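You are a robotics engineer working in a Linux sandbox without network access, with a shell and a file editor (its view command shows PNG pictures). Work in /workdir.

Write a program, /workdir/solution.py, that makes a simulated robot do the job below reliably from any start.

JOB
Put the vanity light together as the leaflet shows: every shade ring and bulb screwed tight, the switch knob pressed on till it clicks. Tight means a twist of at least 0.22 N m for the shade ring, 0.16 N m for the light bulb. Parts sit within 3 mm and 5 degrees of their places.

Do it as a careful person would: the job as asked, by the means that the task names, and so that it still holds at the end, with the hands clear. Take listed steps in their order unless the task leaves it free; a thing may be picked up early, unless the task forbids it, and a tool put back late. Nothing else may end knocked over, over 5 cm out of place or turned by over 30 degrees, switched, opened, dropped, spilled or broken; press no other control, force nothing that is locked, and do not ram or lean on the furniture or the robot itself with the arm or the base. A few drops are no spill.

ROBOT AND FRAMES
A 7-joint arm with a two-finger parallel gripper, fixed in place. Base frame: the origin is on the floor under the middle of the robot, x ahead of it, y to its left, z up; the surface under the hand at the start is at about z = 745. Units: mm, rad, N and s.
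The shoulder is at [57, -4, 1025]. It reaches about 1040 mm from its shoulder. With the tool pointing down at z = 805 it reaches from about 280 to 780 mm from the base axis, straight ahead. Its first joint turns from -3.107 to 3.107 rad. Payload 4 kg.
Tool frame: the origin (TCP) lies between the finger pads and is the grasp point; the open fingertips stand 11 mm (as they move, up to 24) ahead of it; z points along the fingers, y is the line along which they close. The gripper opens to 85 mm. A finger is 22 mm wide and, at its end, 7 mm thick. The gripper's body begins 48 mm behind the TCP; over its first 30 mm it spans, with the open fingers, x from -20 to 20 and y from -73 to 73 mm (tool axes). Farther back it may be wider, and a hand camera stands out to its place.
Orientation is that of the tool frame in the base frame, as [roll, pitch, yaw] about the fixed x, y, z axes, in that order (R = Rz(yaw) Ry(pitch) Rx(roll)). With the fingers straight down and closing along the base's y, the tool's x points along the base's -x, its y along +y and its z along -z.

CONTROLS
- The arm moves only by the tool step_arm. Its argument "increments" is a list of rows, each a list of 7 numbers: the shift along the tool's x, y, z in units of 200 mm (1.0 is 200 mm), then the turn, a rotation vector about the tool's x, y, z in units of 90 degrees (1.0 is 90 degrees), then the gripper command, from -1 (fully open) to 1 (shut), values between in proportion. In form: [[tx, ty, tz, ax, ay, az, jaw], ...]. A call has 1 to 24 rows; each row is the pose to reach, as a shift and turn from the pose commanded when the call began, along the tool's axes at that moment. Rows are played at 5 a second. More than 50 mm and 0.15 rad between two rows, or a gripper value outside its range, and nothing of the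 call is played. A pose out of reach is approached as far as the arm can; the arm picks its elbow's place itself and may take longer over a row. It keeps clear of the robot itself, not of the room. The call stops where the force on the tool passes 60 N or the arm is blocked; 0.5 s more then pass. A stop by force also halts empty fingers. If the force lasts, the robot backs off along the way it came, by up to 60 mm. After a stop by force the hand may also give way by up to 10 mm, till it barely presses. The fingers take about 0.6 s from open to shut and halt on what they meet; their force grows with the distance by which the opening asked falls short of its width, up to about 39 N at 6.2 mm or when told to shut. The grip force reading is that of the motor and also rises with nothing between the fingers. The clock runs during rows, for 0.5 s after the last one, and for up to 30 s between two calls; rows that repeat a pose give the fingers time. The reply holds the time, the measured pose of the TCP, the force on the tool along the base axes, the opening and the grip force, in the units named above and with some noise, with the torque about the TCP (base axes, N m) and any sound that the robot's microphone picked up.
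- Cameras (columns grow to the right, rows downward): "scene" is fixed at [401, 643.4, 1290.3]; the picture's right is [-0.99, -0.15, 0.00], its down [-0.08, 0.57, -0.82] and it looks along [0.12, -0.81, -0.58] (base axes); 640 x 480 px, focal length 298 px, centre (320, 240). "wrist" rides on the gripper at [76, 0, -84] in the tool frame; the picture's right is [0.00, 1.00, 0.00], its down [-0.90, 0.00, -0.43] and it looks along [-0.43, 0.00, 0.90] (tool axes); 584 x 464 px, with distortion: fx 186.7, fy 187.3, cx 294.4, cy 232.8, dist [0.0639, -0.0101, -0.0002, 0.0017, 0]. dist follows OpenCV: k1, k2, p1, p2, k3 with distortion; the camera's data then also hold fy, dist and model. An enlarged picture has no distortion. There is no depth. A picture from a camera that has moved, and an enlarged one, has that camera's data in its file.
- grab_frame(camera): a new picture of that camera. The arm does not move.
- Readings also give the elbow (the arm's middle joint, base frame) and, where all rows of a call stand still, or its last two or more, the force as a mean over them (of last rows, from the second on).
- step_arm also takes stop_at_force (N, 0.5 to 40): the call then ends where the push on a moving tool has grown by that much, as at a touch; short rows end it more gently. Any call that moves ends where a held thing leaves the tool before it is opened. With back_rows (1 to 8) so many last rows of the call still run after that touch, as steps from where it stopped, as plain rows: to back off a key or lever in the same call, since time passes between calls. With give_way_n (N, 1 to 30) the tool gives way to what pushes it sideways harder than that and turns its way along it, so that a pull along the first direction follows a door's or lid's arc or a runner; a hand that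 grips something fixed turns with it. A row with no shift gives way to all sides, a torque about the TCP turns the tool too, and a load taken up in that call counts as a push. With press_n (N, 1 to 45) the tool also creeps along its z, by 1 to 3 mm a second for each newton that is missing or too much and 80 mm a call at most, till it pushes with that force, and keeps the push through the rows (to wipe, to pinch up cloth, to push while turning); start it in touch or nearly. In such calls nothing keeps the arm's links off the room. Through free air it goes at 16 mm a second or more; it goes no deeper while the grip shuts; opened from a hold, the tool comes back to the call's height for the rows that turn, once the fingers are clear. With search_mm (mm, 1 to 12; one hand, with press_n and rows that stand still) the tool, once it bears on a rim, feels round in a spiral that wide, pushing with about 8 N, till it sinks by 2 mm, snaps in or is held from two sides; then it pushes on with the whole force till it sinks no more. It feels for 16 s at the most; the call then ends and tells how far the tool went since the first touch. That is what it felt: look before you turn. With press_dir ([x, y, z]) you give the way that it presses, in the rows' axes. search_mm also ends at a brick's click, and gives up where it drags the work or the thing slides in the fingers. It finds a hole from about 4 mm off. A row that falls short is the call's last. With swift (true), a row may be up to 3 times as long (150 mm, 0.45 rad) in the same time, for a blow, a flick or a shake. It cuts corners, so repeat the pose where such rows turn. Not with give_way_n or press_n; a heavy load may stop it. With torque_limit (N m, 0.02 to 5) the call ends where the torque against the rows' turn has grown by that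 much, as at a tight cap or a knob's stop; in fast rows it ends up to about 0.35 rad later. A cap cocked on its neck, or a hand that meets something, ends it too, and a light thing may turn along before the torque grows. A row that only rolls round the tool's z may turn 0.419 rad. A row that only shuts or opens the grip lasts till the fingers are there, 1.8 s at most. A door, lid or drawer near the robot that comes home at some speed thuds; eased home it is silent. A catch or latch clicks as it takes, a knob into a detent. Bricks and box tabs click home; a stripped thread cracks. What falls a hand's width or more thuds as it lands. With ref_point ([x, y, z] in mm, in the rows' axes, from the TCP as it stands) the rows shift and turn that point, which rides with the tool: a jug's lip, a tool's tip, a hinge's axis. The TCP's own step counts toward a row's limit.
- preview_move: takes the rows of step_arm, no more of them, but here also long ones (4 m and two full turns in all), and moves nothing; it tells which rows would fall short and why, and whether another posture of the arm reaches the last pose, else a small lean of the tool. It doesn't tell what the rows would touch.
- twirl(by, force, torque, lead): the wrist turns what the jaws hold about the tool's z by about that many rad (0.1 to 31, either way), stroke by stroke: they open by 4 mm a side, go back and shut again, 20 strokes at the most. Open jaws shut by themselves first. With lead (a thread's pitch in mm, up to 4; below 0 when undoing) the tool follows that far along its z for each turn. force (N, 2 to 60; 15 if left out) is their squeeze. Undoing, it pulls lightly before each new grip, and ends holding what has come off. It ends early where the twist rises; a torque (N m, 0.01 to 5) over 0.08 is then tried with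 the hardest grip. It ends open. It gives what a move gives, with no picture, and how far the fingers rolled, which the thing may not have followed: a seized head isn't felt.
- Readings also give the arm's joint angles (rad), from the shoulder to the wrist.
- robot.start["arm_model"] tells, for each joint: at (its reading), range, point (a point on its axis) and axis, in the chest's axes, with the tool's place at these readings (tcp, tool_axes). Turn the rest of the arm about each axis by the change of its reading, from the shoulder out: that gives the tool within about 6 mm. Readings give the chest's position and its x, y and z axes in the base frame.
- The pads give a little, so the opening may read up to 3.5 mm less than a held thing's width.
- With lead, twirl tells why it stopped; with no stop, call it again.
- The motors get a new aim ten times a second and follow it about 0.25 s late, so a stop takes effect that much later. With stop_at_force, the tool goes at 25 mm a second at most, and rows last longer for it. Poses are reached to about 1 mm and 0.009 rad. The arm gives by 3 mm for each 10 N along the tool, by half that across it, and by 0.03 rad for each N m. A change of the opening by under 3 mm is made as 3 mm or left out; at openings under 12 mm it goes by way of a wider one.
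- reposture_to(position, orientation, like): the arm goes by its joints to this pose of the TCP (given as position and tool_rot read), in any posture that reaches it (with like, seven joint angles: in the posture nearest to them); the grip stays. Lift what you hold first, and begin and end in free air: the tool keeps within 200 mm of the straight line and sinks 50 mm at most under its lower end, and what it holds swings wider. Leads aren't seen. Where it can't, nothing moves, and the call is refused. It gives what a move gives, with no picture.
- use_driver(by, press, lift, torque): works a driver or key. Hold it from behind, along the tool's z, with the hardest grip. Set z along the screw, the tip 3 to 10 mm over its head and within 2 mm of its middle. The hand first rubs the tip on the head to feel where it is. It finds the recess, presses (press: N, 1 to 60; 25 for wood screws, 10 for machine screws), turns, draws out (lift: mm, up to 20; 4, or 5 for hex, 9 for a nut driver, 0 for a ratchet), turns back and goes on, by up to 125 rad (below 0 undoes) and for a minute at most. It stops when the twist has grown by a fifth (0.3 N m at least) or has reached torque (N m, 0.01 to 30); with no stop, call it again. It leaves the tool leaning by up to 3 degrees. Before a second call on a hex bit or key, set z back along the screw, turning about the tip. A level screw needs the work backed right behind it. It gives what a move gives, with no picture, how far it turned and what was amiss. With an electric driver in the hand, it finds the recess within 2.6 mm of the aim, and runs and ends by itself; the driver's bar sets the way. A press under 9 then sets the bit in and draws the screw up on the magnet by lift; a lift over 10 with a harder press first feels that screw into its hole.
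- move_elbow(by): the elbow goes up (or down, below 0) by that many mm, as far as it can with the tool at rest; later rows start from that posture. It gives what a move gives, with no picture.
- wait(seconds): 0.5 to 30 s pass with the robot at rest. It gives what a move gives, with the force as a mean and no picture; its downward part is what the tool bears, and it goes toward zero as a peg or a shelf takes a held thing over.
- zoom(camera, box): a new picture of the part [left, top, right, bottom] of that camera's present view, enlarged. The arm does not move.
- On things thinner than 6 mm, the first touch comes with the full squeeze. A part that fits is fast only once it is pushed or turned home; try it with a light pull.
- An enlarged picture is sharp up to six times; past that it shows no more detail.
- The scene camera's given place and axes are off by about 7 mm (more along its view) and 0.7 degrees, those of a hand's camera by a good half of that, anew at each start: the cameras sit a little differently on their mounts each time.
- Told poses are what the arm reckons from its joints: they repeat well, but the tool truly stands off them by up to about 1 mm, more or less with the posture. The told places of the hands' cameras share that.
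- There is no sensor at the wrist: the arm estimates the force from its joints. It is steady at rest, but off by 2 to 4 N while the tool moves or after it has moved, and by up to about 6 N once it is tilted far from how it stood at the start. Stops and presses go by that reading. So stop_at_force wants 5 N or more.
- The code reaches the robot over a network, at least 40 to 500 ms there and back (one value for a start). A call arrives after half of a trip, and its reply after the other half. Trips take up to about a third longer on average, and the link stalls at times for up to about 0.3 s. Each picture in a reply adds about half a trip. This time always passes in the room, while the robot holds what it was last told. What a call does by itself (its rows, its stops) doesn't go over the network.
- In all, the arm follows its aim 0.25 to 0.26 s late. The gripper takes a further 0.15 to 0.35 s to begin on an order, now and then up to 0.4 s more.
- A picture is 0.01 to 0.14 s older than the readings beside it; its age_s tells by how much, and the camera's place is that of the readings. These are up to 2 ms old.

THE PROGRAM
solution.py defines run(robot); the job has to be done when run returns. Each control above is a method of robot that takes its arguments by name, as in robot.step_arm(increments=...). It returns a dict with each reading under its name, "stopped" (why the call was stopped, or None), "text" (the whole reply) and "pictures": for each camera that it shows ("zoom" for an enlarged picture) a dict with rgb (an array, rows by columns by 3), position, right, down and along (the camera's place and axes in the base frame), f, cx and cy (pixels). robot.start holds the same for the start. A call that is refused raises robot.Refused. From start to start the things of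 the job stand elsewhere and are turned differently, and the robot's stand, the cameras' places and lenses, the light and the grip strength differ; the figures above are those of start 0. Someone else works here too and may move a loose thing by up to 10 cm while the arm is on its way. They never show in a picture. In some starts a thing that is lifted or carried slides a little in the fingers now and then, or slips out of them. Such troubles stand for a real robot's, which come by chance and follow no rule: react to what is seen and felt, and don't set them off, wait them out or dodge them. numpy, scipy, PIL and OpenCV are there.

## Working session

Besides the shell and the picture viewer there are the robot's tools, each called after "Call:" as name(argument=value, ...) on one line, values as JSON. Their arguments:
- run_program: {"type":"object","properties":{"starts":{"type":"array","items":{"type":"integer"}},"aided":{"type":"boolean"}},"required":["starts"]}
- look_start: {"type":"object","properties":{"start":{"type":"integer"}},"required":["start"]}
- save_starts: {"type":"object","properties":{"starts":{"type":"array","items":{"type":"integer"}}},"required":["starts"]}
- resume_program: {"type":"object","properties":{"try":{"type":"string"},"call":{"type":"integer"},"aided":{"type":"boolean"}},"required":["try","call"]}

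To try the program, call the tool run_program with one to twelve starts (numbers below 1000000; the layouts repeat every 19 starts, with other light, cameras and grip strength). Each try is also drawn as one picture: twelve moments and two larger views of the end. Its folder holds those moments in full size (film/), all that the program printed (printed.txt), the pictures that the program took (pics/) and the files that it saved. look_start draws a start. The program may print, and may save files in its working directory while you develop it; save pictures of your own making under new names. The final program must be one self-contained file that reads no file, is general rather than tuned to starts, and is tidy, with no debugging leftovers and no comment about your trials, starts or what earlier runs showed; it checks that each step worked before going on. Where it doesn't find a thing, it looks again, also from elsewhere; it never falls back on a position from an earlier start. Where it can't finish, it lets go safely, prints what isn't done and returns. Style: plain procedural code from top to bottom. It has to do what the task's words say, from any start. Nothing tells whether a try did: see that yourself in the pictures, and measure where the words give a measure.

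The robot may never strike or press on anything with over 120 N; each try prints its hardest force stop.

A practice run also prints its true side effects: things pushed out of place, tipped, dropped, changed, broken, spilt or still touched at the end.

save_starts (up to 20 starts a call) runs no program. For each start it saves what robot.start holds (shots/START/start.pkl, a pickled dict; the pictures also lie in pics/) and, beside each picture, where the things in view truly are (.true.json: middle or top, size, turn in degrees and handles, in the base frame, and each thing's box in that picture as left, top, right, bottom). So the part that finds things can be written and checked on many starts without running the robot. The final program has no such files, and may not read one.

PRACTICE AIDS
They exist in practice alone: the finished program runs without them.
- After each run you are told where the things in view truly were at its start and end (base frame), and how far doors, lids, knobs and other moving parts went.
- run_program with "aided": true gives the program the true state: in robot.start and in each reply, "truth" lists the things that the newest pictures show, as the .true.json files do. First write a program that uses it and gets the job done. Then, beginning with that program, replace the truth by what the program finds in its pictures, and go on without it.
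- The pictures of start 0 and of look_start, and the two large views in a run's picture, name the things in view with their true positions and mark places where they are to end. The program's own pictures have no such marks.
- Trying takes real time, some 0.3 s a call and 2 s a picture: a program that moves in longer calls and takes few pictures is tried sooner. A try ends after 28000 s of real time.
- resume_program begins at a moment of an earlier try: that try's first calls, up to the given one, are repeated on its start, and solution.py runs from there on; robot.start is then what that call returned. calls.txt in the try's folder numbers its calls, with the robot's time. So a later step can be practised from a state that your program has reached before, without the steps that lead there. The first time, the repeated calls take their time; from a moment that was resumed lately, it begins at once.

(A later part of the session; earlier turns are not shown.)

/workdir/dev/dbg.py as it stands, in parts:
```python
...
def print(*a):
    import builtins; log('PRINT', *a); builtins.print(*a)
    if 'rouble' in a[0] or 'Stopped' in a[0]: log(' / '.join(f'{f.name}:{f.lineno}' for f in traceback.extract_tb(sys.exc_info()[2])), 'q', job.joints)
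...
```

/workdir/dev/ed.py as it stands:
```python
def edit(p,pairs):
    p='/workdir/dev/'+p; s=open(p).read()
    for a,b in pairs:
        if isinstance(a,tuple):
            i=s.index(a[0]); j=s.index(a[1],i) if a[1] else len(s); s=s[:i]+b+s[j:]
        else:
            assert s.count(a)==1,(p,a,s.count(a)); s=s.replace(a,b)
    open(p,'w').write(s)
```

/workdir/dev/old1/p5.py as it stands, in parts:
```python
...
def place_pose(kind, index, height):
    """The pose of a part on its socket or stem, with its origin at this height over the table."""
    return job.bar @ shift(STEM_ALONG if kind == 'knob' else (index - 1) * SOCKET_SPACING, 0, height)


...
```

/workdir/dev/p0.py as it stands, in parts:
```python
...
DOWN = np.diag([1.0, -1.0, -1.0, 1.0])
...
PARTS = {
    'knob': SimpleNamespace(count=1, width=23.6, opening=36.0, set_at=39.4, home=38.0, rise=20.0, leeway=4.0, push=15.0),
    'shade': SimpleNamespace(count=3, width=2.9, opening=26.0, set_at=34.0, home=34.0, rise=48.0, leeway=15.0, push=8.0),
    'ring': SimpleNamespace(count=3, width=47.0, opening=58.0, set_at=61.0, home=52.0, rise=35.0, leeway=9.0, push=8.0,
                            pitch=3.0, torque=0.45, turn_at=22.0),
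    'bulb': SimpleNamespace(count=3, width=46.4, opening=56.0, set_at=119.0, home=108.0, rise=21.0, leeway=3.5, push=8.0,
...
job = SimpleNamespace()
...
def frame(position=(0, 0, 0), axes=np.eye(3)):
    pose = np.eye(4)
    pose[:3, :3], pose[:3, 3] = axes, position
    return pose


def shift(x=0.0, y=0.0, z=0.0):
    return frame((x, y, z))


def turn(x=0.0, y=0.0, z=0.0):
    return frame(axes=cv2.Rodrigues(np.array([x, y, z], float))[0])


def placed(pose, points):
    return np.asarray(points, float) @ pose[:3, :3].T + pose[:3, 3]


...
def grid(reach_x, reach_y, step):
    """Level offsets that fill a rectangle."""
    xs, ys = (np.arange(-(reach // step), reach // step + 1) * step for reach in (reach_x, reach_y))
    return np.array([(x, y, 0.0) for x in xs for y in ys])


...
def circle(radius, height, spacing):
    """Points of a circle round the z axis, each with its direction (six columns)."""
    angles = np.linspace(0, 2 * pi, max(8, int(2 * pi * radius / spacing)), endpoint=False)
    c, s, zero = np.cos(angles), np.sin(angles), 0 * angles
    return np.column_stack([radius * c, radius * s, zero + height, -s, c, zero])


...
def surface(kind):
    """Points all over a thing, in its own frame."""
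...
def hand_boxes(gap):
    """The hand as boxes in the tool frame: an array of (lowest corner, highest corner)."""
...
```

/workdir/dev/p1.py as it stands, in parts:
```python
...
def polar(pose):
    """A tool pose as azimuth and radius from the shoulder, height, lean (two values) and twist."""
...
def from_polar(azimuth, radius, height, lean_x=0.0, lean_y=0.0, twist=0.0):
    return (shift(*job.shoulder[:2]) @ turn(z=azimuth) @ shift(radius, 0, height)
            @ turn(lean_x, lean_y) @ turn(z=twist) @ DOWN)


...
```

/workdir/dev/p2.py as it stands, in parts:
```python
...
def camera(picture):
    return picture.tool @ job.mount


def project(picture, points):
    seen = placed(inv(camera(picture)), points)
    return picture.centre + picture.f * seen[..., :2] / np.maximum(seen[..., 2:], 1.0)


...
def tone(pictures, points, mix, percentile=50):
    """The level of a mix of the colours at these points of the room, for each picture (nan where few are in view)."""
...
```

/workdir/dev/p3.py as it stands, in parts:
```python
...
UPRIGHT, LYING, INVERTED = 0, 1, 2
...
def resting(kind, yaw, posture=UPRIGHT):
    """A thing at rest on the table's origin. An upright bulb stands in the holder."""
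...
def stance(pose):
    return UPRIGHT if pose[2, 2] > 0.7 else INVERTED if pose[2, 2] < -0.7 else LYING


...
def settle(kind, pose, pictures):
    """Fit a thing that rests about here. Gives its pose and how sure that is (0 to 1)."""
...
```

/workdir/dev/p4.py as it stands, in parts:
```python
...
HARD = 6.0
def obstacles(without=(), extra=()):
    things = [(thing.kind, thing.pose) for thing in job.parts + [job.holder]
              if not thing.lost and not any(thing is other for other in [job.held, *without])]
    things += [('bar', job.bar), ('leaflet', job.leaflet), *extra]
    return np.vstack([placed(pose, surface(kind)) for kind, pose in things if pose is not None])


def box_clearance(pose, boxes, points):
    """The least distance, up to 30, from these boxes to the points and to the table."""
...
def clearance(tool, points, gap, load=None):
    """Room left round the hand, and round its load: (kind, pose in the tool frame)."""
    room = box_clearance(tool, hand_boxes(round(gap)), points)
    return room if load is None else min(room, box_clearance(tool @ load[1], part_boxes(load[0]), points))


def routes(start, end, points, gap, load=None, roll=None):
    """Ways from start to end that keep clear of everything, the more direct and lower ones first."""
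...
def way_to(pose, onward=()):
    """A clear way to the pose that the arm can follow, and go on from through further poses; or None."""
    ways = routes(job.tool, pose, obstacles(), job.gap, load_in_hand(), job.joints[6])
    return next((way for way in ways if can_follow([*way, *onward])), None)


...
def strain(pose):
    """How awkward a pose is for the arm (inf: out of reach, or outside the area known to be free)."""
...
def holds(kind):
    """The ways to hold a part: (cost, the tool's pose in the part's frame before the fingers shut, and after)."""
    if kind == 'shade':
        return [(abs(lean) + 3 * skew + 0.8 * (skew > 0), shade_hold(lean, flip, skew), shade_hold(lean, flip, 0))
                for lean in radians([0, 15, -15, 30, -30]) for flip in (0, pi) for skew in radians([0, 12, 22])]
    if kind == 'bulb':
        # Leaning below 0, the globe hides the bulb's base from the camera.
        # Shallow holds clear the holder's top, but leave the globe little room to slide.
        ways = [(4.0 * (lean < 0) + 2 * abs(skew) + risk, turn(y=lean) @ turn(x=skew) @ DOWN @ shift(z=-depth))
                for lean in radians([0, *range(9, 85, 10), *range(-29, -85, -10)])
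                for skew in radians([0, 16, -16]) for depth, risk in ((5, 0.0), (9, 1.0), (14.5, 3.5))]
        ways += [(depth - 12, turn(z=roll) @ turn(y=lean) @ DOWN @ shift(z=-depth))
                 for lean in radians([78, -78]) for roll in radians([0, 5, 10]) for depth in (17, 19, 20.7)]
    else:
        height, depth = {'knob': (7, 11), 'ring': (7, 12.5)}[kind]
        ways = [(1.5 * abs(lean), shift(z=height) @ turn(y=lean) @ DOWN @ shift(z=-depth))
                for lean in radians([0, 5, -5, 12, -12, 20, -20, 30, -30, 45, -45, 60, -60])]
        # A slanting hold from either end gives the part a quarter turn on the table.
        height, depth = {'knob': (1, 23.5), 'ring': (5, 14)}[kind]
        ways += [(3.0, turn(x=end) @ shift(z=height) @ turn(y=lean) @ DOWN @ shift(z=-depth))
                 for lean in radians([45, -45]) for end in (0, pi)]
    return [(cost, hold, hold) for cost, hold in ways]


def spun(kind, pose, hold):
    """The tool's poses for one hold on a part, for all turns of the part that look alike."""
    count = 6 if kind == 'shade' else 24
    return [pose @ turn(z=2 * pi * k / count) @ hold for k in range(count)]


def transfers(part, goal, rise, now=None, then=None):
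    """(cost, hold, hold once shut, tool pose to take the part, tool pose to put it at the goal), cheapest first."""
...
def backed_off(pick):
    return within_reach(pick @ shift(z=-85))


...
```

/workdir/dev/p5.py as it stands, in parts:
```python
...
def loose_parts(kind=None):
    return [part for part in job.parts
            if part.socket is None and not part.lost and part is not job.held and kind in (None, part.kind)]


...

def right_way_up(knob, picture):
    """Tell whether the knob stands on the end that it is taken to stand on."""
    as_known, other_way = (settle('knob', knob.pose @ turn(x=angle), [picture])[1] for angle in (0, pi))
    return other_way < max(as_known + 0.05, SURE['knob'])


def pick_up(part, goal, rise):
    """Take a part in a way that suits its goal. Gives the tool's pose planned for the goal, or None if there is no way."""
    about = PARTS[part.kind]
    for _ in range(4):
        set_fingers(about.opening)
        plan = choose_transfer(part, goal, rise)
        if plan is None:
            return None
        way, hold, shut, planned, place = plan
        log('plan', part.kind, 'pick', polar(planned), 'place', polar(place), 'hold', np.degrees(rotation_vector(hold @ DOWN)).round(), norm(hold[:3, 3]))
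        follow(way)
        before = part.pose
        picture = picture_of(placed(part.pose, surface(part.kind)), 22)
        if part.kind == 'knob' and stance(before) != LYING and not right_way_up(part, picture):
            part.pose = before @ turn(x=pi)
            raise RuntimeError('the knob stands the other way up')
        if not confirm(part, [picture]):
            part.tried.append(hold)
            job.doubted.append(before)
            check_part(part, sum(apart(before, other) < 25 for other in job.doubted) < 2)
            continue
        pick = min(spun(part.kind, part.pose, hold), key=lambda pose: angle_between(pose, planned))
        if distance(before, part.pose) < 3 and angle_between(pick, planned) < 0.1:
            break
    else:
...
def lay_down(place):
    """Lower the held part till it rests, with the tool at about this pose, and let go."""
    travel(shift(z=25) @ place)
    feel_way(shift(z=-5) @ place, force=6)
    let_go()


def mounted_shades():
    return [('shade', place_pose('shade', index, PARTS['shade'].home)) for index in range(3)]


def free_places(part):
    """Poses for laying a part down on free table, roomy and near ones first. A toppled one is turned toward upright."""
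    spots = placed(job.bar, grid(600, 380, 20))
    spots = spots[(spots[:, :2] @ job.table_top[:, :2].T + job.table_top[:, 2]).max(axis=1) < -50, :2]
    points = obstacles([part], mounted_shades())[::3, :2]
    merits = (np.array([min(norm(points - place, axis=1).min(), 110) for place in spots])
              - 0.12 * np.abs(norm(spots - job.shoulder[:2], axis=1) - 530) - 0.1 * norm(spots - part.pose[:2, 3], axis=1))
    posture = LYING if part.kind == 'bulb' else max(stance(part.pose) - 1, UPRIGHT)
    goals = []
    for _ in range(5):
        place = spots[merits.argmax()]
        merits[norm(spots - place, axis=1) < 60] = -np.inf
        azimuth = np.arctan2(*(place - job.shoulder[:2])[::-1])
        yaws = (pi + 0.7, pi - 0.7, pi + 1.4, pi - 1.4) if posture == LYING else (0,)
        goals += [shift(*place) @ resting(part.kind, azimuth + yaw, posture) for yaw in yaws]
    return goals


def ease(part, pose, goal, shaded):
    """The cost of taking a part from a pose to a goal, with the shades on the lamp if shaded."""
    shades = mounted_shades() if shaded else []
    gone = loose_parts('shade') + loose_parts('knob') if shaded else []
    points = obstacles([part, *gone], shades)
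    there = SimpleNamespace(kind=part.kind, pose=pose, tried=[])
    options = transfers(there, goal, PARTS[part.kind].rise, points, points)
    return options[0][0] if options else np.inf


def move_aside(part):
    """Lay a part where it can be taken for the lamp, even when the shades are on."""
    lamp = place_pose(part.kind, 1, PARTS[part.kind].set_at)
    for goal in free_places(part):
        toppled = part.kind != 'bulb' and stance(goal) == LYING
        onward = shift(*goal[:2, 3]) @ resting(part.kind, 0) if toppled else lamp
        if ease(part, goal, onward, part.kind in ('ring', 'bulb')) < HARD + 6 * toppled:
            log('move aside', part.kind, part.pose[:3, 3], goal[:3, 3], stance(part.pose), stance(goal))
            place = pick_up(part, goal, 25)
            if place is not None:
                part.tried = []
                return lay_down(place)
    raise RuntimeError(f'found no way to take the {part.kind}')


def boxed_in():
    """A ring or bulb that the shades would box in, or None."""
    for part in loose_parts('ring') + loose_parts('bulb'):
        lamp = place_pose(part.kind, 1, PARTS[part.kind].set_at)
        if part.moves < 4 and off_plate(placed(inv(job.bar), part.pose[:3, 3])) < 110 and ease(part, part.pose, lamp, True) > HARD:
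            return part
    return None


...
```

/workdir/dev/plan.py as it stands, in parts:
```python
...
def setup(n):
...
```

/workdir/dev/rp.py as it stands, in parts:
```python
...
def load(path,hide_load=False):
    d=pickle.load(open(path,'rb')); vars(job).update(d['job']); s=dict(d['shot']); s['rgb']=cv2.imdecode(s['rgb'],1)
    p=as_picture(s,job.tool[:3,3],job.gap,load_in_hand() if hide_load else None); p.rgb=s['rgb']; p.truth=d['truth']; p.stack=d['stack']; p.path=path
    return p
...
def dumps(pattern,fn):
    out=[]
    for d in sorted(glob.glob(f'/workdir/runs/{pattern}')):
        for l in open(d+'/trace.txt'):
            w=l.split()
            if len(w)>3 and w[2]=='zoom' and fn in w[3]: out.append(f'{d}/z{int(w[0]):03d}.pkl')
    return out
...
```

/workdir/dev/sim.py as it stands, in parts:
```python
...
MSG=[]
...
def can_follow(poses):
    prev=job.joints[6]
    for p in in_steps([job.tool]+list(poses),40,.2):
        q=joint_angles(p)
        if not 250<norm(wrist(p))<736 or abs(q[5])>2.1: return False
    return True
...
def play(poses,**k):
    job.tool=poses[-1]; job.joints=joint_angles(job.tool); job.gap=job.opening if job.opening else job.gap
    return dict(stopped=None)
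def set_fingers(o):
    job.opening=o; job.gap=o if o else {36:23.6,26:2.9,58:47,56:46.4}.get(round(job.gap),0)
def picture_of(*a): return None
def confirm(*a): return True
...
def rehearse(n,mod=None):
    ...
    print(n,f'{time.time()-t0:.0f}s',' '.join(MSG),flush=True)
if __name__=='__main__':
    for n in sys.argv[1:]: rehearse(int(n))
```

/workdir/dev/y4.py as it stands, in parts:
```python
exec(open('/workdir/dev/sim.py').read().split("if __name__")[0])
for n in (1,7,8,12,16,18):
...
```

View /workdir/v/a.jpg

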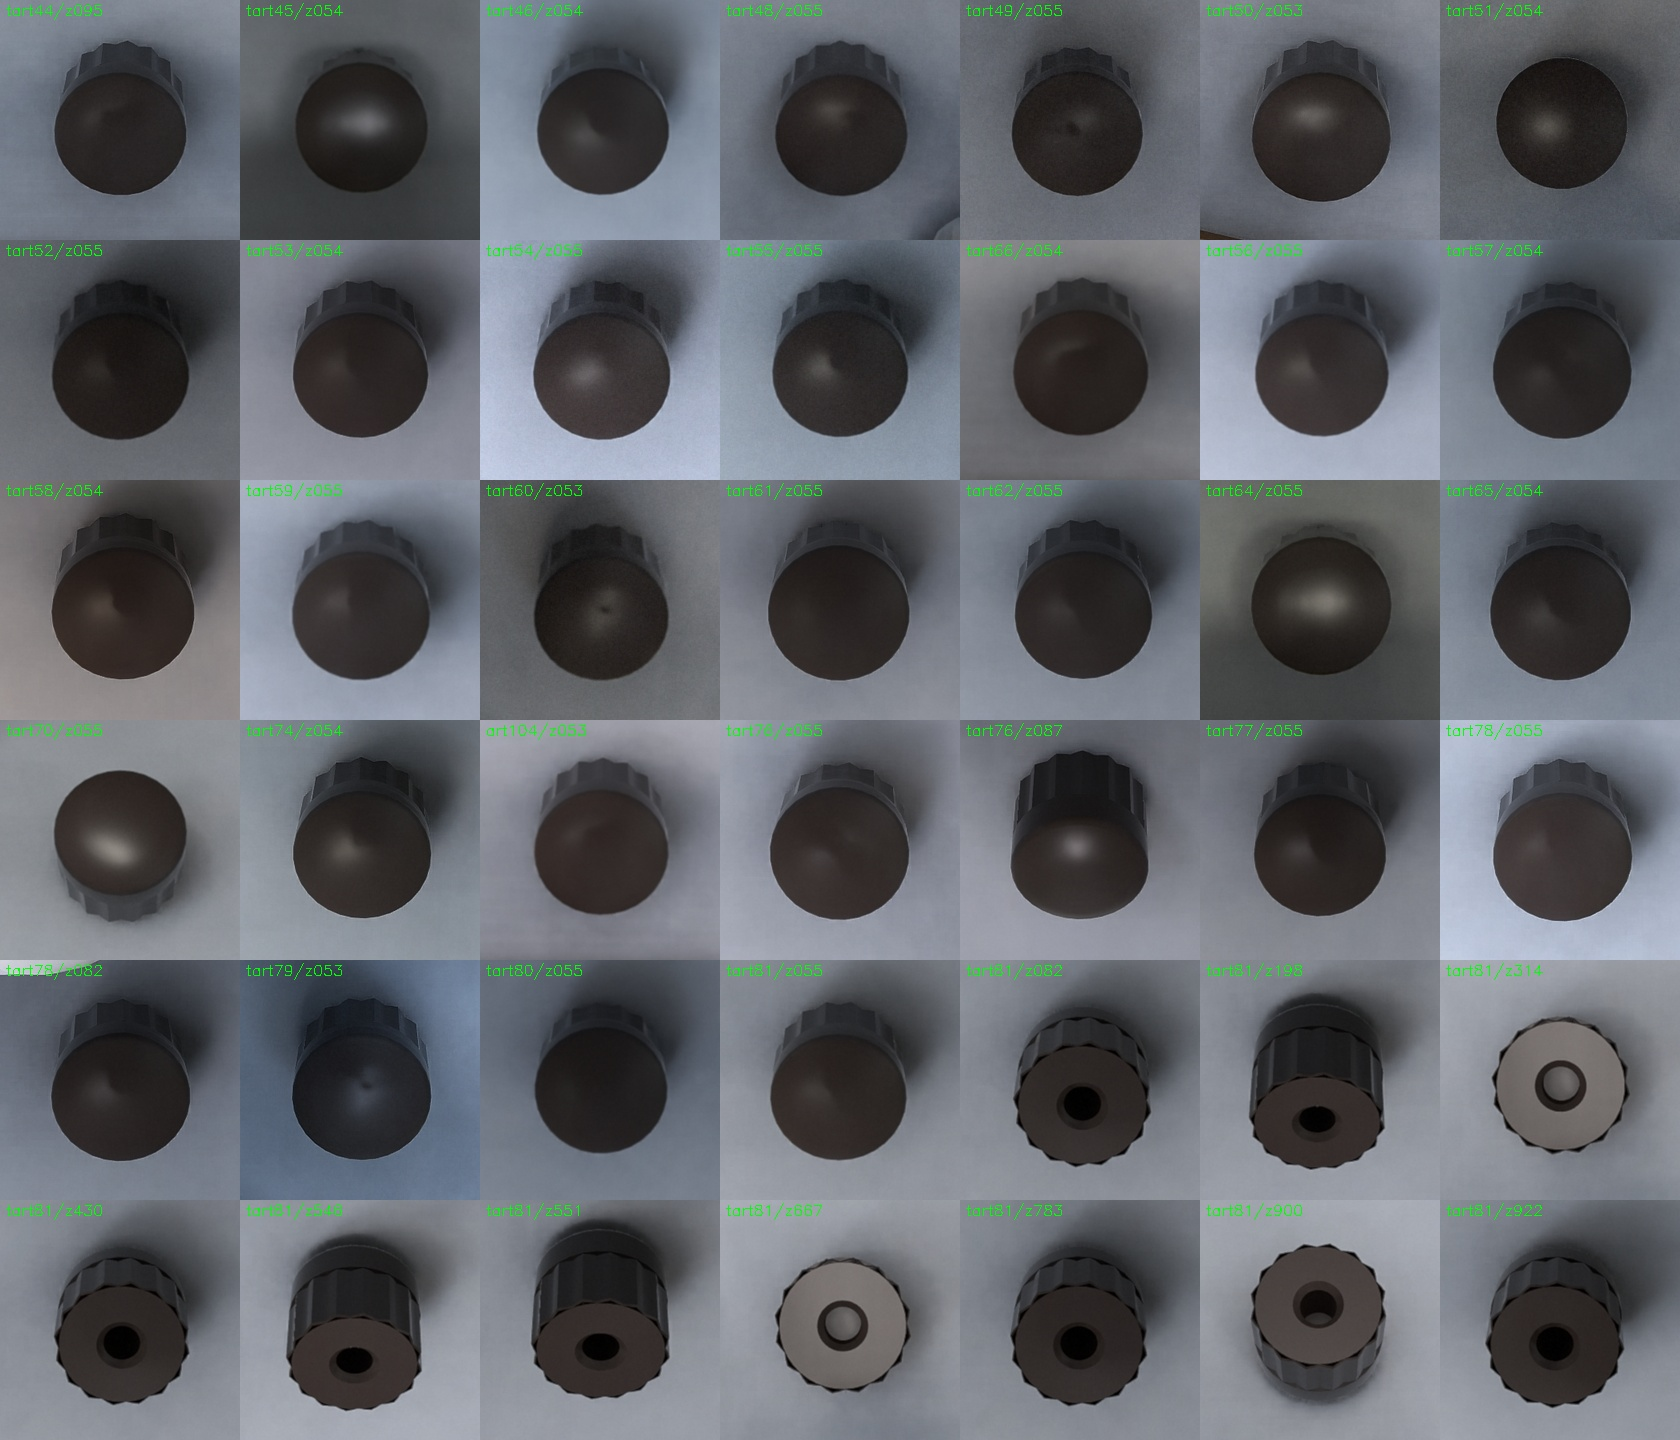

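```bash
cd /workdir && cat > dev/y12.py <<'EOF'
exec(open('/workdir/dev/rp.py').read())
def hole_up(pose, picture):
    pose = settle('knob', frame(pose[:3, 3]) @ turn(x=pi), [picture])[0]
    middle, round_it = (tone([picture], placed(pose, np.vstack([circle(r, -11, 1) for r in radii])[:, :3]), np.ones(3), 20)
                        for radii in ((1.5, 2.5, 3.6), (6, 7)))
    return middle[0]/round_it[0]
out=[]
for path in dumps('02[234]*','pick_up'):
    d=pickle.load(open(path,'rb'))
    if 'check_part' in d['stack']: continue
    parts=d['job']['parts']
    k=[p for p in parts if p.kind=='knob'][0]
    if k.socket is not None or k.lost: continue
    p=load(path)
    px=project(p,k.pose[:3,3])
    if norm(px-[292,231])>120 or norm(k.pose[:3,3]-camera(p)[:3,3])>260: continue
    out.append((path[-11:-9],round(float(hole_up(k.pose,p)),2)))
print(out)
EOF
OMP_NUM_THREADS=1 python3 dev/y12.py
```

```text
[('44', 0.98), ('45', 1.3), ('46', 1.0), ('48', 1.01), ('49', 1.05), ('50', 1.02), ('51', 1.1), ('52', 0.98), ('53', 0.99), ('54', 1.06), ('55', 1.0), ('66', 0.97), ('56', 1.0), ('57', 1.02), ('58', 1.01), ('59', 1.0), ('60', 1.17), ('61', 1.02), ('62', 1.0), ('64', 1.33), ('65', 0.99), ('70', 1.12), ('74', 1.08), ('04', 0.98), ('76', 1.01), ('76', 1.06), ('77', 1.0), ('78', 1.0), ('78', 1.02), ('79', 1.22), ('80', 1.01), ('81', 0.99), ('81', 0.21), ('81', 0.22), ('81', 0.55), ('81', 0.21), ('81', 0.2), ('81', 0.2), ('81', 0.55), ('81', 0.21), ('81', 0.4), ('81', 0.2), ('82', 0.98), ('83', 1.31), ('84', 1.01)]
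```

```bash
cd /workdir && python3 - <<'EOF'
exec(open('dev/ed.py').read())
edit('p5.py',[(("def right_way_up","def pick_up"),'''def hole_is_up(knob, picture):
    """Tell whether a standing knob shows its dark hole rather than its smooth dome."""
    pose = settle('knob', frame(knob.pose[:3, 3]) @ turn(x=pi), [picture])[0]
    middle, face = (tone([picture], placed(pose, np.vstack([circle(r, -11, 1)[:, :3] for r in radii])), np.ones(3), 20)[0]
                    for radii in ((1.5, 2.5, 3.6), (6, 7)))
    return middle < 0.75 * face


'''),
("""        if part.kind == 'knob' and stance(before) != LYING and not right_way_up(part, picture):
            part.pose = before @ turn(x=pi)
            raise RuntimeError('the knob stands the other way up')
""","""        if part.kind == 'knob' and stance(before) == (UPRIGHT if hole_is_up(part, picture) else INVERTED):
            part.pose = before @ turn(x=pi)
            raise RuntimeError('the knob stands the other way up')
""")])
EOF
cat > dev/s2.py <<'EOF'
src=open('/workdir/dev/sim.py').read().split("if __name__")[0]
exec(src)
def hole_is_up(k,p): return stance(k.pose)==INVERTED
def relocate(*a): return True
def look_again(): MSG.append('AGAIN')
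_pl=log
def log(*a,**k):
    if a[0]=='move aside': MSG.append(f'aside:{a[1]}:{a[4]}>{a[5]}')
    if a[0]=='plan' and a[1]==KIND: MSG.append(f'[{np.degrees(norm(a[3][3:5])):.0f}>{np.degrees(norm(a[5][3:5])):.0f}]')
KIND=sys.argv[1]; POST=int(sys.argv[2])
def mod():
    rng=np.random.default_rng(N*7+POST)
    order=list(PARTS)
    for kind in order[:order.index(KIND)]:
        for i,p in enumerate([p for p in job.parts if p.kind==kind]):
            p.socket=i; p.done=True; p.pose=place_pose(kind,i,PARTS[kind].home)
    ps=[p for p in job.parts if p.kind==KIND]
    for p in job.parts:
        if order.index(p.kind)>order.index(KIND) or (p.kind==KIND and p is not ps[0]): p.done=True
    p=ps[0]
    for _ in range(100):
        pose=shift(*p.pose[:2,3]+rng.normal(0,35,2))@resting(KIND,rng.uniform(0,2*pi),POST)
        if norm(obstacles([p])[:,None]-placed(pose,surface(KIND))[::9],axis=2).min()>4: break
    p.pose=pose; p.fell=True
for N in map(int,sys.argv[3:]): rehearse(N,mod)
EOF
export OMP_NUM_THREADS=1
(timeout 280 python3 dev/s2.py knob 1 $(seq 0 18) > /tmp/k1.txt 2>&1; timeout 280 python3 dev/s2.py knob 2 $(seq 0 18) > /tmp/k2.txt 2>&1) &
(timeout 280 python3 dev/s2.py ring 1 $(seq 0 18) > /tmp/r1.txt 2>&1; timeout 280 python3 dev/s2.py ring 2 $(seq 0 18) > /tmp/r2.txt 2>&1); wait; tail -n 30 /tmp/k1.txt /tmp/k2.txt /tmp/r1.txt /tmp/r2.txt | cut -c1-200
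```

```text
==> /tmp/k1.txt <==
0 1s aside:knob:1>0 aside:knob:1>0 aside:knob:1>0 aside:knob:1>0 aside:knob:1>0 FAIL found no way to take the knob rehearse/next_step/bring/move_aside
1 1s aside:knob:1>0 aside:knob:1>0 [45>45] [0>0]
2 1s aside:knob:1>0 aside:knob:1>0 aside:knob:1>0 aside:knob:1>0 aside:knob:1>0 FAIL found no way to take the knob rehearse/next_step/bring/move_aside
3 1s aside:knob:1>0 aside:knob:1>0 aside:knob:1>0 aside:knob:1>0 aside:knob:1>0 FAIL found no way to take the knob rehearse/next_step/bring/move_aside
4 0s aside:knob:1>0 [45>45] [0>0]
5 1s aside:knob:1>0 aside:knob:1>0 aside:knob:1>0 aside:knob:1>0 aside:knob:1>0 FAIL found no way to take the knob rehearse/next_step/bring/move_aside
6 1s aside:knob:1>0 aside:knob:1>0 aside:knob:1>0 aside:knob:1>0 aside:knob:1>0 FAIL found no way to take the knob rehearse/next_step/bring/move_aside
7 0s aside:knob:1>0 aside:knob:1>0 aside:knob:1>0 aside:knob:1>0 aside:knob:1>0 FAIL found no way to take the knob rehearse/next_step/bring/move_aside
8 1s aside:knob:1>0 aside:knob:1>0 aside:knob:1>0 aside:knob:1>0 aside:knob:1>0 FAIL found no way to take the knob rehearse/next_step/bring/move_aside
9 1s aside:knob:1>0 aside:knob:1>0 aside:knob:1>0 aside:knob:1>0 aside:knob:1>0 FAIL found no way to take the knob rehearse/next_step/bring/move_aside
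10 1s aside:knob:1>0 [45>45] [0>0]
11 1s aside:knob:1>0 aside:knob:1>0 aside:knob:1>0 aside:knob:1>0 aside:knob:1>0 FAIL found no way to take the knob rehearse/next_step/bring/move_aside
12 1s aside:knob:1>0 aside:knob:1>0 aside:knob:1>0 aside:knob:1>0 aside:knob:1>0 FAIL found no way to take the knob rehearse/next_step/bring/move_aside
13 0s aside:knob:1>0 [45>45] [5>5]
14 1s aside:knob:1>0 [45>45] [0>0]
15 1s aside:knob:1>0 aside:knob:1>0 aside:knob:1>0 aside:knob:1>0 aside:knob:1>0 FAIL found no way to take the knob rehearse/next_step/bring/move_aside
16 1s aside:knob:1>0 aside:knob:1>0 aside:knob:1>0 aside:knob:1>0 aside:knob:1>0 FAIL found no way to take the knob rehearse/next_step/bring/move_aside
17 1s aside:knob:1>0 [45>45] [0>0]
18 1s aside:knob:1>0 [45>45] [0>0]

==> /tmp/k2.txt <==
0 1s aside:knob:2>1 aside:knob:2>1 aside:knob:2>1 aside:knob:2>1 aside:knob:2>1 aside:knob:2>1 aside:knob:2>1 aside:knob:2>1 [45>45] aside:knob:1>0 [45>45] [0>0]
1 0s aside:knob:2>1 aside:knob:2>1 aside:knob:2>1 aside:knob:2>1 aside:knob:2>1 aside:knob:2>1 aside:knob:2>1 FAIL found no way to take the knob rehearse/next_step/bring/move_aside
2 1s aside:knob:2>1 aside:knob:2>1 aside:knob:2>1 aside:knob:2>1 aside:knob:2>1 aside:knob:2>1 aside:knob:2>1 aside:knob:2>1 FAIL found no way to take the knob rehearse/next_step/bring/move_aside
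3 1s aside:knob:2>1 aside:knob:2>1 [45>45] aside:knob:1>0 [45>45] [0>0]
4 1s aside:knob:2>1 aside:knob:2>1 aside:knob:2>1 aside:knob:2>1 aside:knob:2>1 aside:knob:2>1 aside:knob:2>1 aside:knob:2>1 aside:knob:2>1 aside:knob:2>1 aside:knob:2>1 aside:knob:2>1 aside:knob:2>1 
5 1s aside:knob:2>1 aside:knob:2>1 aside:knob:2>1 aside:knob:2>1 aside:knob:2>1 aside:knob:2>1 aside:knob:2>1 aside:knob:2>1 aside:knob:2>1 aside:knob:2>1 aside:knob:2>1 aside:knob:2>1 aside:knob:2>1 
6 1s aside:knob:2>1 aside:knob:2>1 aside:knob:2>1 aside:knob:2>1 [45>45] aside:knob:1>0 [45>45] [0>0]
7 0s aside:knob:2>1 aside:knob:2>1 aside:knob:2>1 aside:knob:2>1 aside:knob:2>1 FAIL found no way to take the knob rehearse/next_step/bring/move_aside
8 0s aside:knob:2>1 aside:knob:2>1 aside:knob:2>1 aside:knob:2>1 aside:knob:2>1 aside:knob:2>1 aside:knob:2>1 aside:knob:2>1 aside:knob:2>1 aside:knob:2>1 aside:knob:2>1 aside:knob:2>1 aside:knob:2>1 
9 1s aside:knob:2>1 aside:knob:2>1 [45>45] aside:knob:1>0 [45>45] [0>0]
10 0s aside:knob:2>1 aside:knob:2>1 aside:knob:2>1 aside:knob:2>1 FAIL found no way to take the knob rehearse/next_step/bring/move_aside
11 0s aside:knob:2>1 aside:knob:2>1 aside:knob:2>1 aside:knob:2>1 aside:knob:2>1 aside:knob:2>1 FAIL found no way to take the knob rehearse/next_step/bring/move_aside
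12 1s aside:knob:2>1 aside:knob:2>1 aside:knob:2>1 aside:knob:2>1 aside:knob:2>1 aside:knob:2>1 aside:knob:2>1 aside:knob:2>1 aside:knob:2>1 FAIL found no way to take the knob rehearse/next_step/bring
13 1s aside:knob:2>1 aside:knob:2>1 aside:knob:2>1 aside:knob:2>1 aside:knob:2>1 aside:knob:2>1 aside:knob:2>1 aside:knob:2>1 aside:knob:2>1 [45>45] aside:knob:1>0 [45>45] [0>0]
14 1s aside:knob:2>1 aside:knob:2>1 aside:knob:2>1 aside:knob:2>1 [45>45] aside:knob:1>0 [45>45] [0>0]
15 0s aside:knob:2>1 aside:knob:2>1 aside:knob:2>1 aside:knob:2>1 aside:knob:2>1 aside:knob:2>1 FAIL found no way to take the knob rehearse/next_step/bring/move_aside
16 1s aside:knob:2>1 aside:knob:2>1 aside:knob:2>1 aside:knob:2>1 aside:knob:2>1 aside:knob:2>1 aside:knob:2>1 aside:knob:2>1 aside:knob:2>1 aside:knob:2>1 aside:knob:2>1 aside:knob:2>1 aside:knob:2>1
17 1s aside:knob:2>1 aside:knob:2>1 aside:knob:2>1 aside:knob:2>1 aside:knob:2>1 aside:knob:2>1 [45>45] aside:knob:1>0 [45>45] [0>0]
18 1s aside:knob:2>1 aside:knob:2>1 aside:knob:2>1 [45>45] aside:knob:1>0 [45>45] [0>0]

==> /tmp/r1.txt <==
0 1s [0>0] FAIL the ring meets no thread, so it is upside down rehearse/next_step/bring/put_on
1 1s [0>0] FAIL the ring meets no thread, so it is upside down rehearse/next_step/bring/put_on
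2 1s [0>0] FAIL the ring meets no thread, so it is upside down rehearse/next_step/bring/put_on
3 1s [0>0] FAIL the ring meets no thread, so it is upside down rehearse/next_step/bring/put_on
4 1s [0>0] FAIL the ring meets no thread, so it is upside down rehearse/next_step/bring/put_on
5 1s [0>0] FAIL the ring meets no thread, so it is upside down rehearse/next_step/bring/put_on
6 1s [0>0] FAIL the ring meets no thread, so it is upside down rehearse/next_step/bring/put_on
7 1s [5>5] FAIL the ring meets no thread, so it is upside down rehearse/next_step/bring/put_on
8 1s [0>0] FAIL the ring meets no thread, so it is upside down rehearse/next_step/bring/put_on
9 1s [0>0] FAIL the ring meets no thread, so it is upside down rehearse/next_step/bring/put_on
10 1s [0>0] FAIL the ring meets no thread, so it is upside down rehearse/next_step/bring/put_on
11 1s [0>0] FAIL the ring meets no thread, so it is upside down rehearse/next_step/bring/put_on
12 1s [0>0] FAIL the ring meets no thread, so it is upside down rehearse/next_step/bring/put_on
13 1s [0>0] FAIL the ring meets no thread, so it is upside down rehearse/next_step/bring/put_on
14 1s [0>0] FAIL the ring meets no thread, so it is upside down rehearse/next_step/bring/put_on
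15 1s [0>0] FAIL the ring meets no thread, so it is upside down rehearse/next_step/bring/put_on
16 1s [0>0] FAIL the ring meets no thread, so it is upside down rehearse/next_step/bring/put_on
17 1s [0>0] FAIL the ring meets no thread, so it is upside down rehearse/next_step/bring/put_on
18 1s [0>0] FAIL the ring meets no thread, so it is upside down rehearse/next_step/bring/put_on

==> /tmp/r2.txt <==
0 1s [0>0] FAIL the ring meets no thread, so it is upside down rehearse/next_step/bring/put_on
1 1s [0>0] FAIL the ring meets no thread, so it is upside down rehearse/next_step/bring/put_on
2 1s [0>0] FAIL the ring meets no thread, so it is upside down rehearse/next_step/bring/put_on
3 1s [0>0] FAIL the ring meets no thread, so it is upside down rehearse/next_step/bring/put_on
4 1s [0>0] FAIL the ring meets no thread, so it is upside down rehearse/next_step/bring/put_on
5 1s [0>0] FAIL the ring meets no thread, so it is upside down rehearse/next_step/bring/put_on
6 1s [0>0] FAIL the ring meets no thread, so it is upside down rehearse/next_step/bring/put_on
7 1s [5>5] FAIL the ring meets no thread, so it is upside down rehearse/next_step/bring/put_on
8 1s [0>0] FAIL the ring meets no thread, so it is upside down rehearse/next_step/bring/put_on
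9 1s [0>0] FAIL the ring meets no thread, so it is upside down rehearse/next_step/bring/put_on
10 1s [0>0] FAIL the ring meets no thread, so it is upside down rehearse/next_step/bring/put_on
11 1s [0>0] FAIL the ring meets no thread, so it is upside down rehearse/next_step/bring/put_on
12 1s [0>0] FAIL the ring meets no thread, so it is upside down rehearse/next_step/bring/put_on
13 1s [0>0] FAIL the ring meets no thread, so it is upside down rehearse/next_step/bring/put_on
14 1s [0>0] FAIL the ring meets no thread, so it is upside down rehearse/next_step/bring/put_on
15 1s [0>0] FAIL the ring meets no thread, so it is upside down rehearse/next_step/bring/put_on
16 1s [0>0] FAIL the ring meets no thread, so it is upside down rehearse/next_step/bring/put_on
17 1s [0>0] FAIL the ring meets no thread, so it is upside down rehearse/next_step/bring/put_on
18 1s [0>0] FAIL the ring meets no thread, so it is upside down rehearse/next_step/bring/put_on
```

```bash
cd /workdir && python3 - <<'EOF'
exec(open('dev/ed.py').read())
edit('sim.py',[("def picture_of(*a): return None","""_feel=feel_way
def feel_way(pose,force=8.0):
    if job.held is not None and sys._getframe(1).f_code.co_name=='put_on': pose=shift(z=7)@pose
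    play([pose]); return 0.
def hole_is_up(k,p): return stance(k.pose)==INVERTED
def picture_of(*a): return None""")])
EOF
cat > dev/s3.py <<'EOF'
src=open('/workdir/dev/s2.py').read().split("for N in map")[0]
exec(src)
N=int(sys.argv[3]); setup(N); job.robot=SimpleNamespace(Refused=KeyError,start=None); job.oriented=True; job.troubles=0; job.doubted=[]; mod(); play([from_polar(0,450,1050)])
part=[p for p in job.parts if p.kind==KIND and not p.done][0]
print(part.pose, polar(part.pose))
set_fingers(PARTS[KIND].opening)
for goal in free_places(part)[:3]:
    tr=transfers(part,goal,25); print(len(tr))
    for c,hold,shut,pick,place in tr[:6]:
        lifted=shift(z=25)@pick
        there=way_to(backed_off(pick),[pick,lifted])
        carry=list(routes(lifted, shift(z=25) @ place, obstacles([part]), PARTS[part.kind].width, (KIND,inv(shut))))
        print(round(c,1),polar(pick),polar(place),there is not None,len(carry),[can_follow(x+[place]) for x in carry], clearance(place,obstacles([part]),36))
    for c,hold,shut in holds(KIND)[-4:]:
        ps=spun(KIND,part.pose,hold); print('  picks',[(round(strain(p),1),round(box_clearance(p,hand_boxes(36),obstacles()),1)) for p in ps if p[2,2]<-.5])
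        ps=spun(KIND,goal,hold); print('  places',[(round(strain(p),1),round(box_clearance(p,hand_boxes(36),obstacles([part])),1)) for p in ps[::4] if p[2,2]<-.5])
EOF
OMP_NUM_THREADS=1 python3 dev/s3.py knob 1 2
```

```text
[[  -0.     -0.83   -0.56  550.33]
 [   0.     -0.56    0.83 -160.27]
 [  -1.      0.      0.    756.9 ]
 [   0.      0.      0.      1.  ]] [ -0.32 515.85 756.9    0.96   1.25  -0.66]
0
  picks [(2.3, -7.0), (1.6, -1.7), (inf, 0.0), (2.0, -1.7), (1.8, -7.0), (2.0, -17.8)]
  places [(inf, 4.6), (1.0, 0.0), (1.1, 4.6), (inf, 0.0), (1.5, 0.0), (inf, 2.4)]
  picks [(inf, -7.0), (inf, -1.7), (inf, 0.0), (inf, -1.7), (inf, -7.0), (inf, -17.8)]
  places []
  picks [(1.8, 0.0), (1.4, -1.7), (1.5, -7.0), (2.9, -7.0), (2.6, -1.7)]
  places [(1.5, 0.0), (2.3, 0.0), (inf, 2.4), (inf, 4.6), (1.7, 4.6), (1.9, 4.6)]
  picks [(inf, 0.0), (inf, -1.7), (inf, -7.0), (inf, -7.0), (inf, -1.7)]
  places []
0
  picks [(2.3, -7.0), (1.6, -1.7), (inf, 0.0), (2.0, -1.7), (1.8, -7.0), (2.0, -17.8)]
  places [(inf, 4.1), (1.0, 0.0), (1.1, 0.0), (inf, 0.0), (1.2, 0.0), (1.8, 0.0)]
  picks [(inf, -7.0), (inf, -1.7), (inf, 0.0), (inf, -1.7), (inf, -7.0), (inf, -17.8)]
  places []
  picks [(1.8, 0.0), (1.4, -1.7), (1.5, -7.0), (2.9, -7.0), (2.6, -1.7)]
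  places [(inf, 0.0), (2.3, 0.0), (2.6, 0.0), (inf, 4.6), (1.8, 4.6), (2.2, 0.0)]
  picks [(inf, 0.0), (inf, -1.7), (inf, -7.0), (inf, -7.0), (inf, -1.7)]
  places []
0
  picks [(2.3, -7.0), (1.6, -1.7), (inf, 0.0), (2.0, -1.7), (1.8, -7.0), (2.0, -17.8)]
  places [(inf, 0.0), (inf, 0.0), (1.1, 0.0), (inf, 0.0), (1.7, 2.4), (inf, 4.6)]
  picks [(inf, -7.0), (inf, -1.7), (inf, 0.0), (inf, -1.7), (inf, -7.0), (inf, -17.8)]
  places []
  picks [(1.8, 0.0), (1.4, -1.7), (1.5, -7.0), (2.9, -7.0), (2.6, -1.7)]
  places [(1.5, 0.0), (2.1, 4.6), (inf, 4.6), (inf, 0.0), (inf, 0.0), (1.4, 4.6)]
  picks [(inf, 0.0), (inf, -1.7), (inf, -7.0), (inf, -7.0), (inf, -1.7)]
  places []
```

```bash
cd /workdir && python3 - <<'EOF'
exec(open('dev/ed.py').read())
edit('p4.py',[(("        # A slanting hold from either end","    return [(cost, hold, hold)"),'''        # A slanting hold from either end gives the part a quarter turn on the table; a square one shifts it as it lies.
        height, depth = {'knob': (1, 24), 'ring': (5, 14)}[kind]
        ways += [(3.0, turn(x=end) @ shift(z=height) @ turn(y=lean) @ DOWN @ shift(z=-depth))
                 for lean in radians([33, -33, 45, -45, 57, -57]) for end in (0, pi)]
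        ways += [(3.0, turn(y=lean) @ DOWN @ shift(z=-17)) for lean in radians([90, -90])]
''')])
edit('p5.py',[(("def free_places","def boxed_in"),'''def free_places(part):
    """Five places on free table for laying a part down, roomy and near ones first."""
    spots = placed(job.bar, grid(600, 380, 20))
    spots = spots[(spots[:, :2] @ job.table_top[:, :2].T + job.table_top[:, 2]).max(axis=1) < -50, :2]
    points = obstacles([part], mounted_shades())[::3, :2]
    merits = (np.array([min(norm(points - place, axis=1).min(), 110) for place in spots])
              - 0.12 * np.abs(norm(spots - job.shoulder[:2], axis=1) - 530) - 0.1 * norm(spots - part.pose[:2, 3], axis=1))
    places = []
    for _ in range(5):
        places.append(spots[merits.argmax()])
        merits[norm(spots - places[-1], axis=1) < 60] = -np.inf
    return places


def handy_poses(kind, place, posture):
    """Poses for a part on a place of the table; a lying one has its top end toward the robot's side."""
    azimuth = np.arctan2(*(place - job.shoulder[:2])[::-1])
    yaws = (pi + 0.7, pi - 0.7, pi + 1.4, pi - 1.4, pi) if posture == LYING else (0,)
    return [shift(*place) @ resting(kind, azimuth + yaw, posture) for yaw in yaws]


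def ease(part, pose, goal):
    """The cost of taking a part from a pose to a goal, once the parts before it are on the lamp."""
    shaded = part.kind in ('ring', 'bulb')
    points = obstacles([part] + (loose_parts('shade') + loose_parts('knob')) * shaded, mounted_shades() * shaded)
    there = SimpleNamespace(kind=part.kind, pose=pose, tried=[])
    options = transfers(there, goal, PARTS[part.kind].rise, points, points)
    return options[0][0] if options else np.inf


def move_aside(part):
    """Lay a part where it is easy to take. A toppled one is given a quarter turn toward upright if that can be done."""
    kind, now = part.kind, stance(part.pose)
    postures = [LYING] if kind == 'bulb' else sorted({max(now - 1, UPRIGHT), now})
    for posture, place in product(postures, free_places(part)):
        toppled = kind != 'bulb' and posture != UPRIGHT
        onward = handy_poses(kind, place, posture - 1) if toppled else [place_pose(kind, 1, PARTS[kind].set_at)]
        for goal in handy_poses(kind, place, posture):
            if any(ease(part, goal, further) < HARD + 6 * toppled for further in onward):
                tool = pick_up(part, goal, 25)
                if tool is not None:
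                    log('move aside', part.kind, part.pose[:3, 3], goal[:3, 3], now, posture)
                    part.tried = []
                    return lay_down(tool)
    raise RuntimeError(f'found no way to take the {kind}')


'''),
("ease(part, part.pose, lamp, True)","ease(part, part.pose, lamp)")])
EOF
export OMP_NUM_THREADS=1
(timeout 280 python3 dev/s2.py knob 1 $(seq 0 18) > /tmp/k1.txt 2>&1; timeout 280 python3 dev/s2.py knob 2 $(seq 0 18) > /tmp/k2.txt 2>&1) &
(timeout 280 python3 dev/s2.py ring 1 $(seq 0 18) > /tmp/r1.txt 2>&1; timeout 280 python3 dev/s2.py ring 2 $(seq 0 18) > /tmp/r2.txt 2>&1); wait; tail -n 30 /tmp/k1.txt /tmp/k2.txt /tmp/r1.txt /tmp/r2.txt | cut -c1-200
```

```text
==> /tmp/k1.txt <==
0 2s FAIL found no way to take the knob rehearse/next_step/bring/move_aside
1 1s [45>45] aside:knob:1>0 [0>0]
2 2s FAIL found no way to take the knob rehearse/next_step/bring/move_aside
3 2s FAIL found no way to take the knob rehearse/next_step/bring/move_aside
4 1s [33>57] aside:knob:1>0 [0>0]
5 1s FAIL found no way to take the knob rehearse/next_step/bring/move_aside
6 2s [0>0] aside:knob:1>1 [33>57] aside:knob:1>0 [0>0]
7 0s [33>57] aside:knob:1>0 [33>33]
8 1s FAIL found no way to take the knob rehearse/next_step/bring/move_aside
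9 2s FAIL found no way to take the knob rehearse/next_step/bring/move_aside
10 1s [45>45] aside:knob:1>0 [0>0]
11 2s [0>0] aside:knob:1>1 [33>57] aside:knob:1>0 [0>0]
12 2s FAIL found no way to take the knob rehearse/next_step/bring/move_aside
13 1s [45>45] aside:knob:1>0 [5>5]
14 1s [45>45] aside:knob:1>0 [0>0]
15 2s [0>0] aside:knob:1>1 [45>45] aside:knob:1>0 [0>0]
16 1s [0>0] aside:knob:1>1 [45>45] aside:knob:1>0 [0>0]
17 1s [45>45] aside:knob:1>0 [0>0]
18 1s [45>45] aside:knob:1>0 [0>0]

==> /tmp/k2.txt <==
0 2s [57>33] aside:knob:2>1 [33>57] aside:knob:1>0 [0>0]
1 1s [57>33] aside:knob:2>1 [33>57] aside:knob:1>0 [0>0]
2 1s [57>33] aside:knob:2>1 [45>45] aside:knob:1>0 [0>0]
3 1s [45>45] aside:knob:2>1 [45>45] aside:knob:1>0 [0>0]
4 1s [57>33] aside:knob:2>1 [45>45] aside:knob:1>0 [0>0]
5 1s [45>45] aside:knob:2>1 [33>57] aside:knob:1>0 [0>0]
6 2s [45>45] aside:knob:2>1 [45>45] aside:knob:1>0 [0>0]
7 2s FAIL found no way to take the knob rehearse/next_step/bring/move_aside
8 2s FAIL found no way to take the knob rehearse/next_step/bring/move_aside
9 1s [45>45] aside:knob:2>1 [33>57] aside:knob:1>0 [0>0]
10 67s [33>33] aside:knob:2>2 [33>33] aside:knob:2>2 [33>33] aside:knob:2>2 [33>33] aside:knob:2>2 [33>33] aside:knob:2>2 [33>33] aside:knob:2>2 [33>33] aside:knob:2>2 [33>33] aside:knob:2>2 [33>33] a
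11 3s FAIL found no way to take the knob rehearse/next_step/bring/move_aside
12 4s FAIL found no way to take the knob rehearse/next_step/bring/move_aside
13 2s [57>33] aside:knob:2>1 [45>45] aside:knob:1>0 [0>0]
14 2s [45>45] aside:knob:2>1 [45>45] aside:knob:1>0 [0>0]
15 2s [57>33] aside:knob:2>1 [33>57] aside:knob:1>0 [0>0]
16 1s [45>45] aside:knob:2>1 [33>57] aside:knob:1>0 [0>0]
17 2s [45>45] aside:knob:2>1 [33>57] aside:knob:1>0 [0>0]
18 1s [57>33] aside:knob:2>1 [45>45] aside:knob:1>0 [0>0]

==> /tmp/r1.txt <==
0 4s [0>0] [0>0] [36>57] aside:ring:1>0 [0>0]
1 7s [0>0] [0>0] [0>0] aside:ring:1>1 [45>45] aside:ring:1>0 [0>0]
2 4s [0>0] [0>0] [36>57] aside:ring:1>0 [0>0]
3 7s [0>0] [0>0] [0>15] aside:ring:1>1 [30>60] aside:ring:1>0 [0>0]
4 4s [0>0] [0>0] [30>60] aside:ring:1>0 [0>0]
5 7s [0>0] [0>0] [0>0] aside:ring:1>1 [30>60] aside:ring:1>0 [0>0]
6 7s [0>0] [5>5] [0>0] aside:ring:1>1 [45>45] aside:ring:1>0 [0>0]
7 4s [5>5] [0>0] [36>57] aside:ring:1>0 [0>0]
8 10s [0>0] [0>0] FAIL found no way to take the ring rehearse/next_step/bring/move_aside
9 11s [0>0] [5>5] [0>0] aside:ring:1>1 [30>60] aside:ring:1>0 [0>0]
10 13s [0>0] [0>0] [15>0] aside:ring:1>1 [45>45] aside:ring:1>0 [0>0]
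11 10s [0>0] [0>0] [45>45] aside:ring:1>0 [0>0]
12 7s [0>0] [0>0] [30>60] aside:ring:1>0 [0>0]
13 8s [0>0] [0>0] [45>45] aside:ring:1>0 [0>0]
14 6s [0>0] [0>0] [45>45] aside:ring:1>0 [0>0]
15 12s [0>0] [0>0] [15>0] aside:ring:1>1 [45>45] aside:ring:1>0 [0>0]
16 9s [0>0] [0>0] [15>0] aside:ring:1>1 [30>60] aside:ring:1>0 [0>0]
17 5s [0>0] [0>0] [45>45] aside:ring:1>0 [0>0]
18 5s [0>0] [0>0] [36>57] aside:ring:1>0 [0>0]

==> /tmp/r2.txt <==
0 6s [0>0] [0>0] [57>33] aside:ring:2>1 [45>45] aside:ring:1>0 [0>0]
1 6s [0>0] [0>0] [57>36] aside:ring:2>1 [45>45] aside:ring:1>0 [0>0]
2 6s [0>0] [0>0] [57>33] aside:ring:2>1 [45>45] aside:ring:1>0 [0>0]
3 7s [0>0] [0>0] [57>33] aside:ring:2>1 [45>45] aside:ring:1>0 [0>0]
4 6s [0>0] [0>0] [57>33] aside:ring:2>1 [45>45] aside:ring:1>0 [0>0]
5 6s [0>0] [0>0] [57>33] aside:ring:2>1 [30>60] aside:ring:1>0 [0>0]
6 5s [0>0] [5>5] [57>36] aside:ring:2>1 [30>60] aside:ring:1>0 [0>0]
7 6s [5>5] [0>0] [45>45] aside:ring:2>1 [36>57] aside:ring:1>0 [0>0]
8 6s [0>0] [0>0] [33>57] aside:ring:2>1 [36>57] aside:ring:1>0 [0>0]
9 6s [0>0] [5>5] [45>45] aside:ring:2>1 [36>57] aside:ring:1>0 [0>0]
10 6s [0>0] [0>0] [57>33] aside:ring:2>1 [45>45] aside:ring:1>0 [0>0]
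11 6s [0>0] [0>0] [57>33] aside:ring:2>1 [60>30] aside:ring:1>0 [0>0]
12 6s [0>0] [0>0] [45>45] aside:ring:2>1 REPOST REPOST [30>60] aside:ring:1>0 [0>0]
13 6s [0>0] [0>0] [45>45] aside:ring:2>1 REPOST REPOST [45>45] aside:ring:1>0 [0>0]
14 6s [0>0] [0>0] [57>33] aside:ring:2>1 [30>60] aside:ring:1>0 [0>0]
15 6s [0>0] [0>0] [45>45] aside:ring:2>1 REPOST REPOST [45>45] aside:ring:1>0 [0>0]
16 7s [0>0] [0>0] [57>36] aside:ring:2>1 [30>60] aside:ring:1>0 [0>0]
17 5s [0>0] [0>0] [57>36] aside:ring:2>1 [30>60] aside:ring:1>0 [0>0]
18 6s [0>0] [0>0] [45>45] aside:ring:2>1 [30>60] aside:ring:1>0 [0>0]
```

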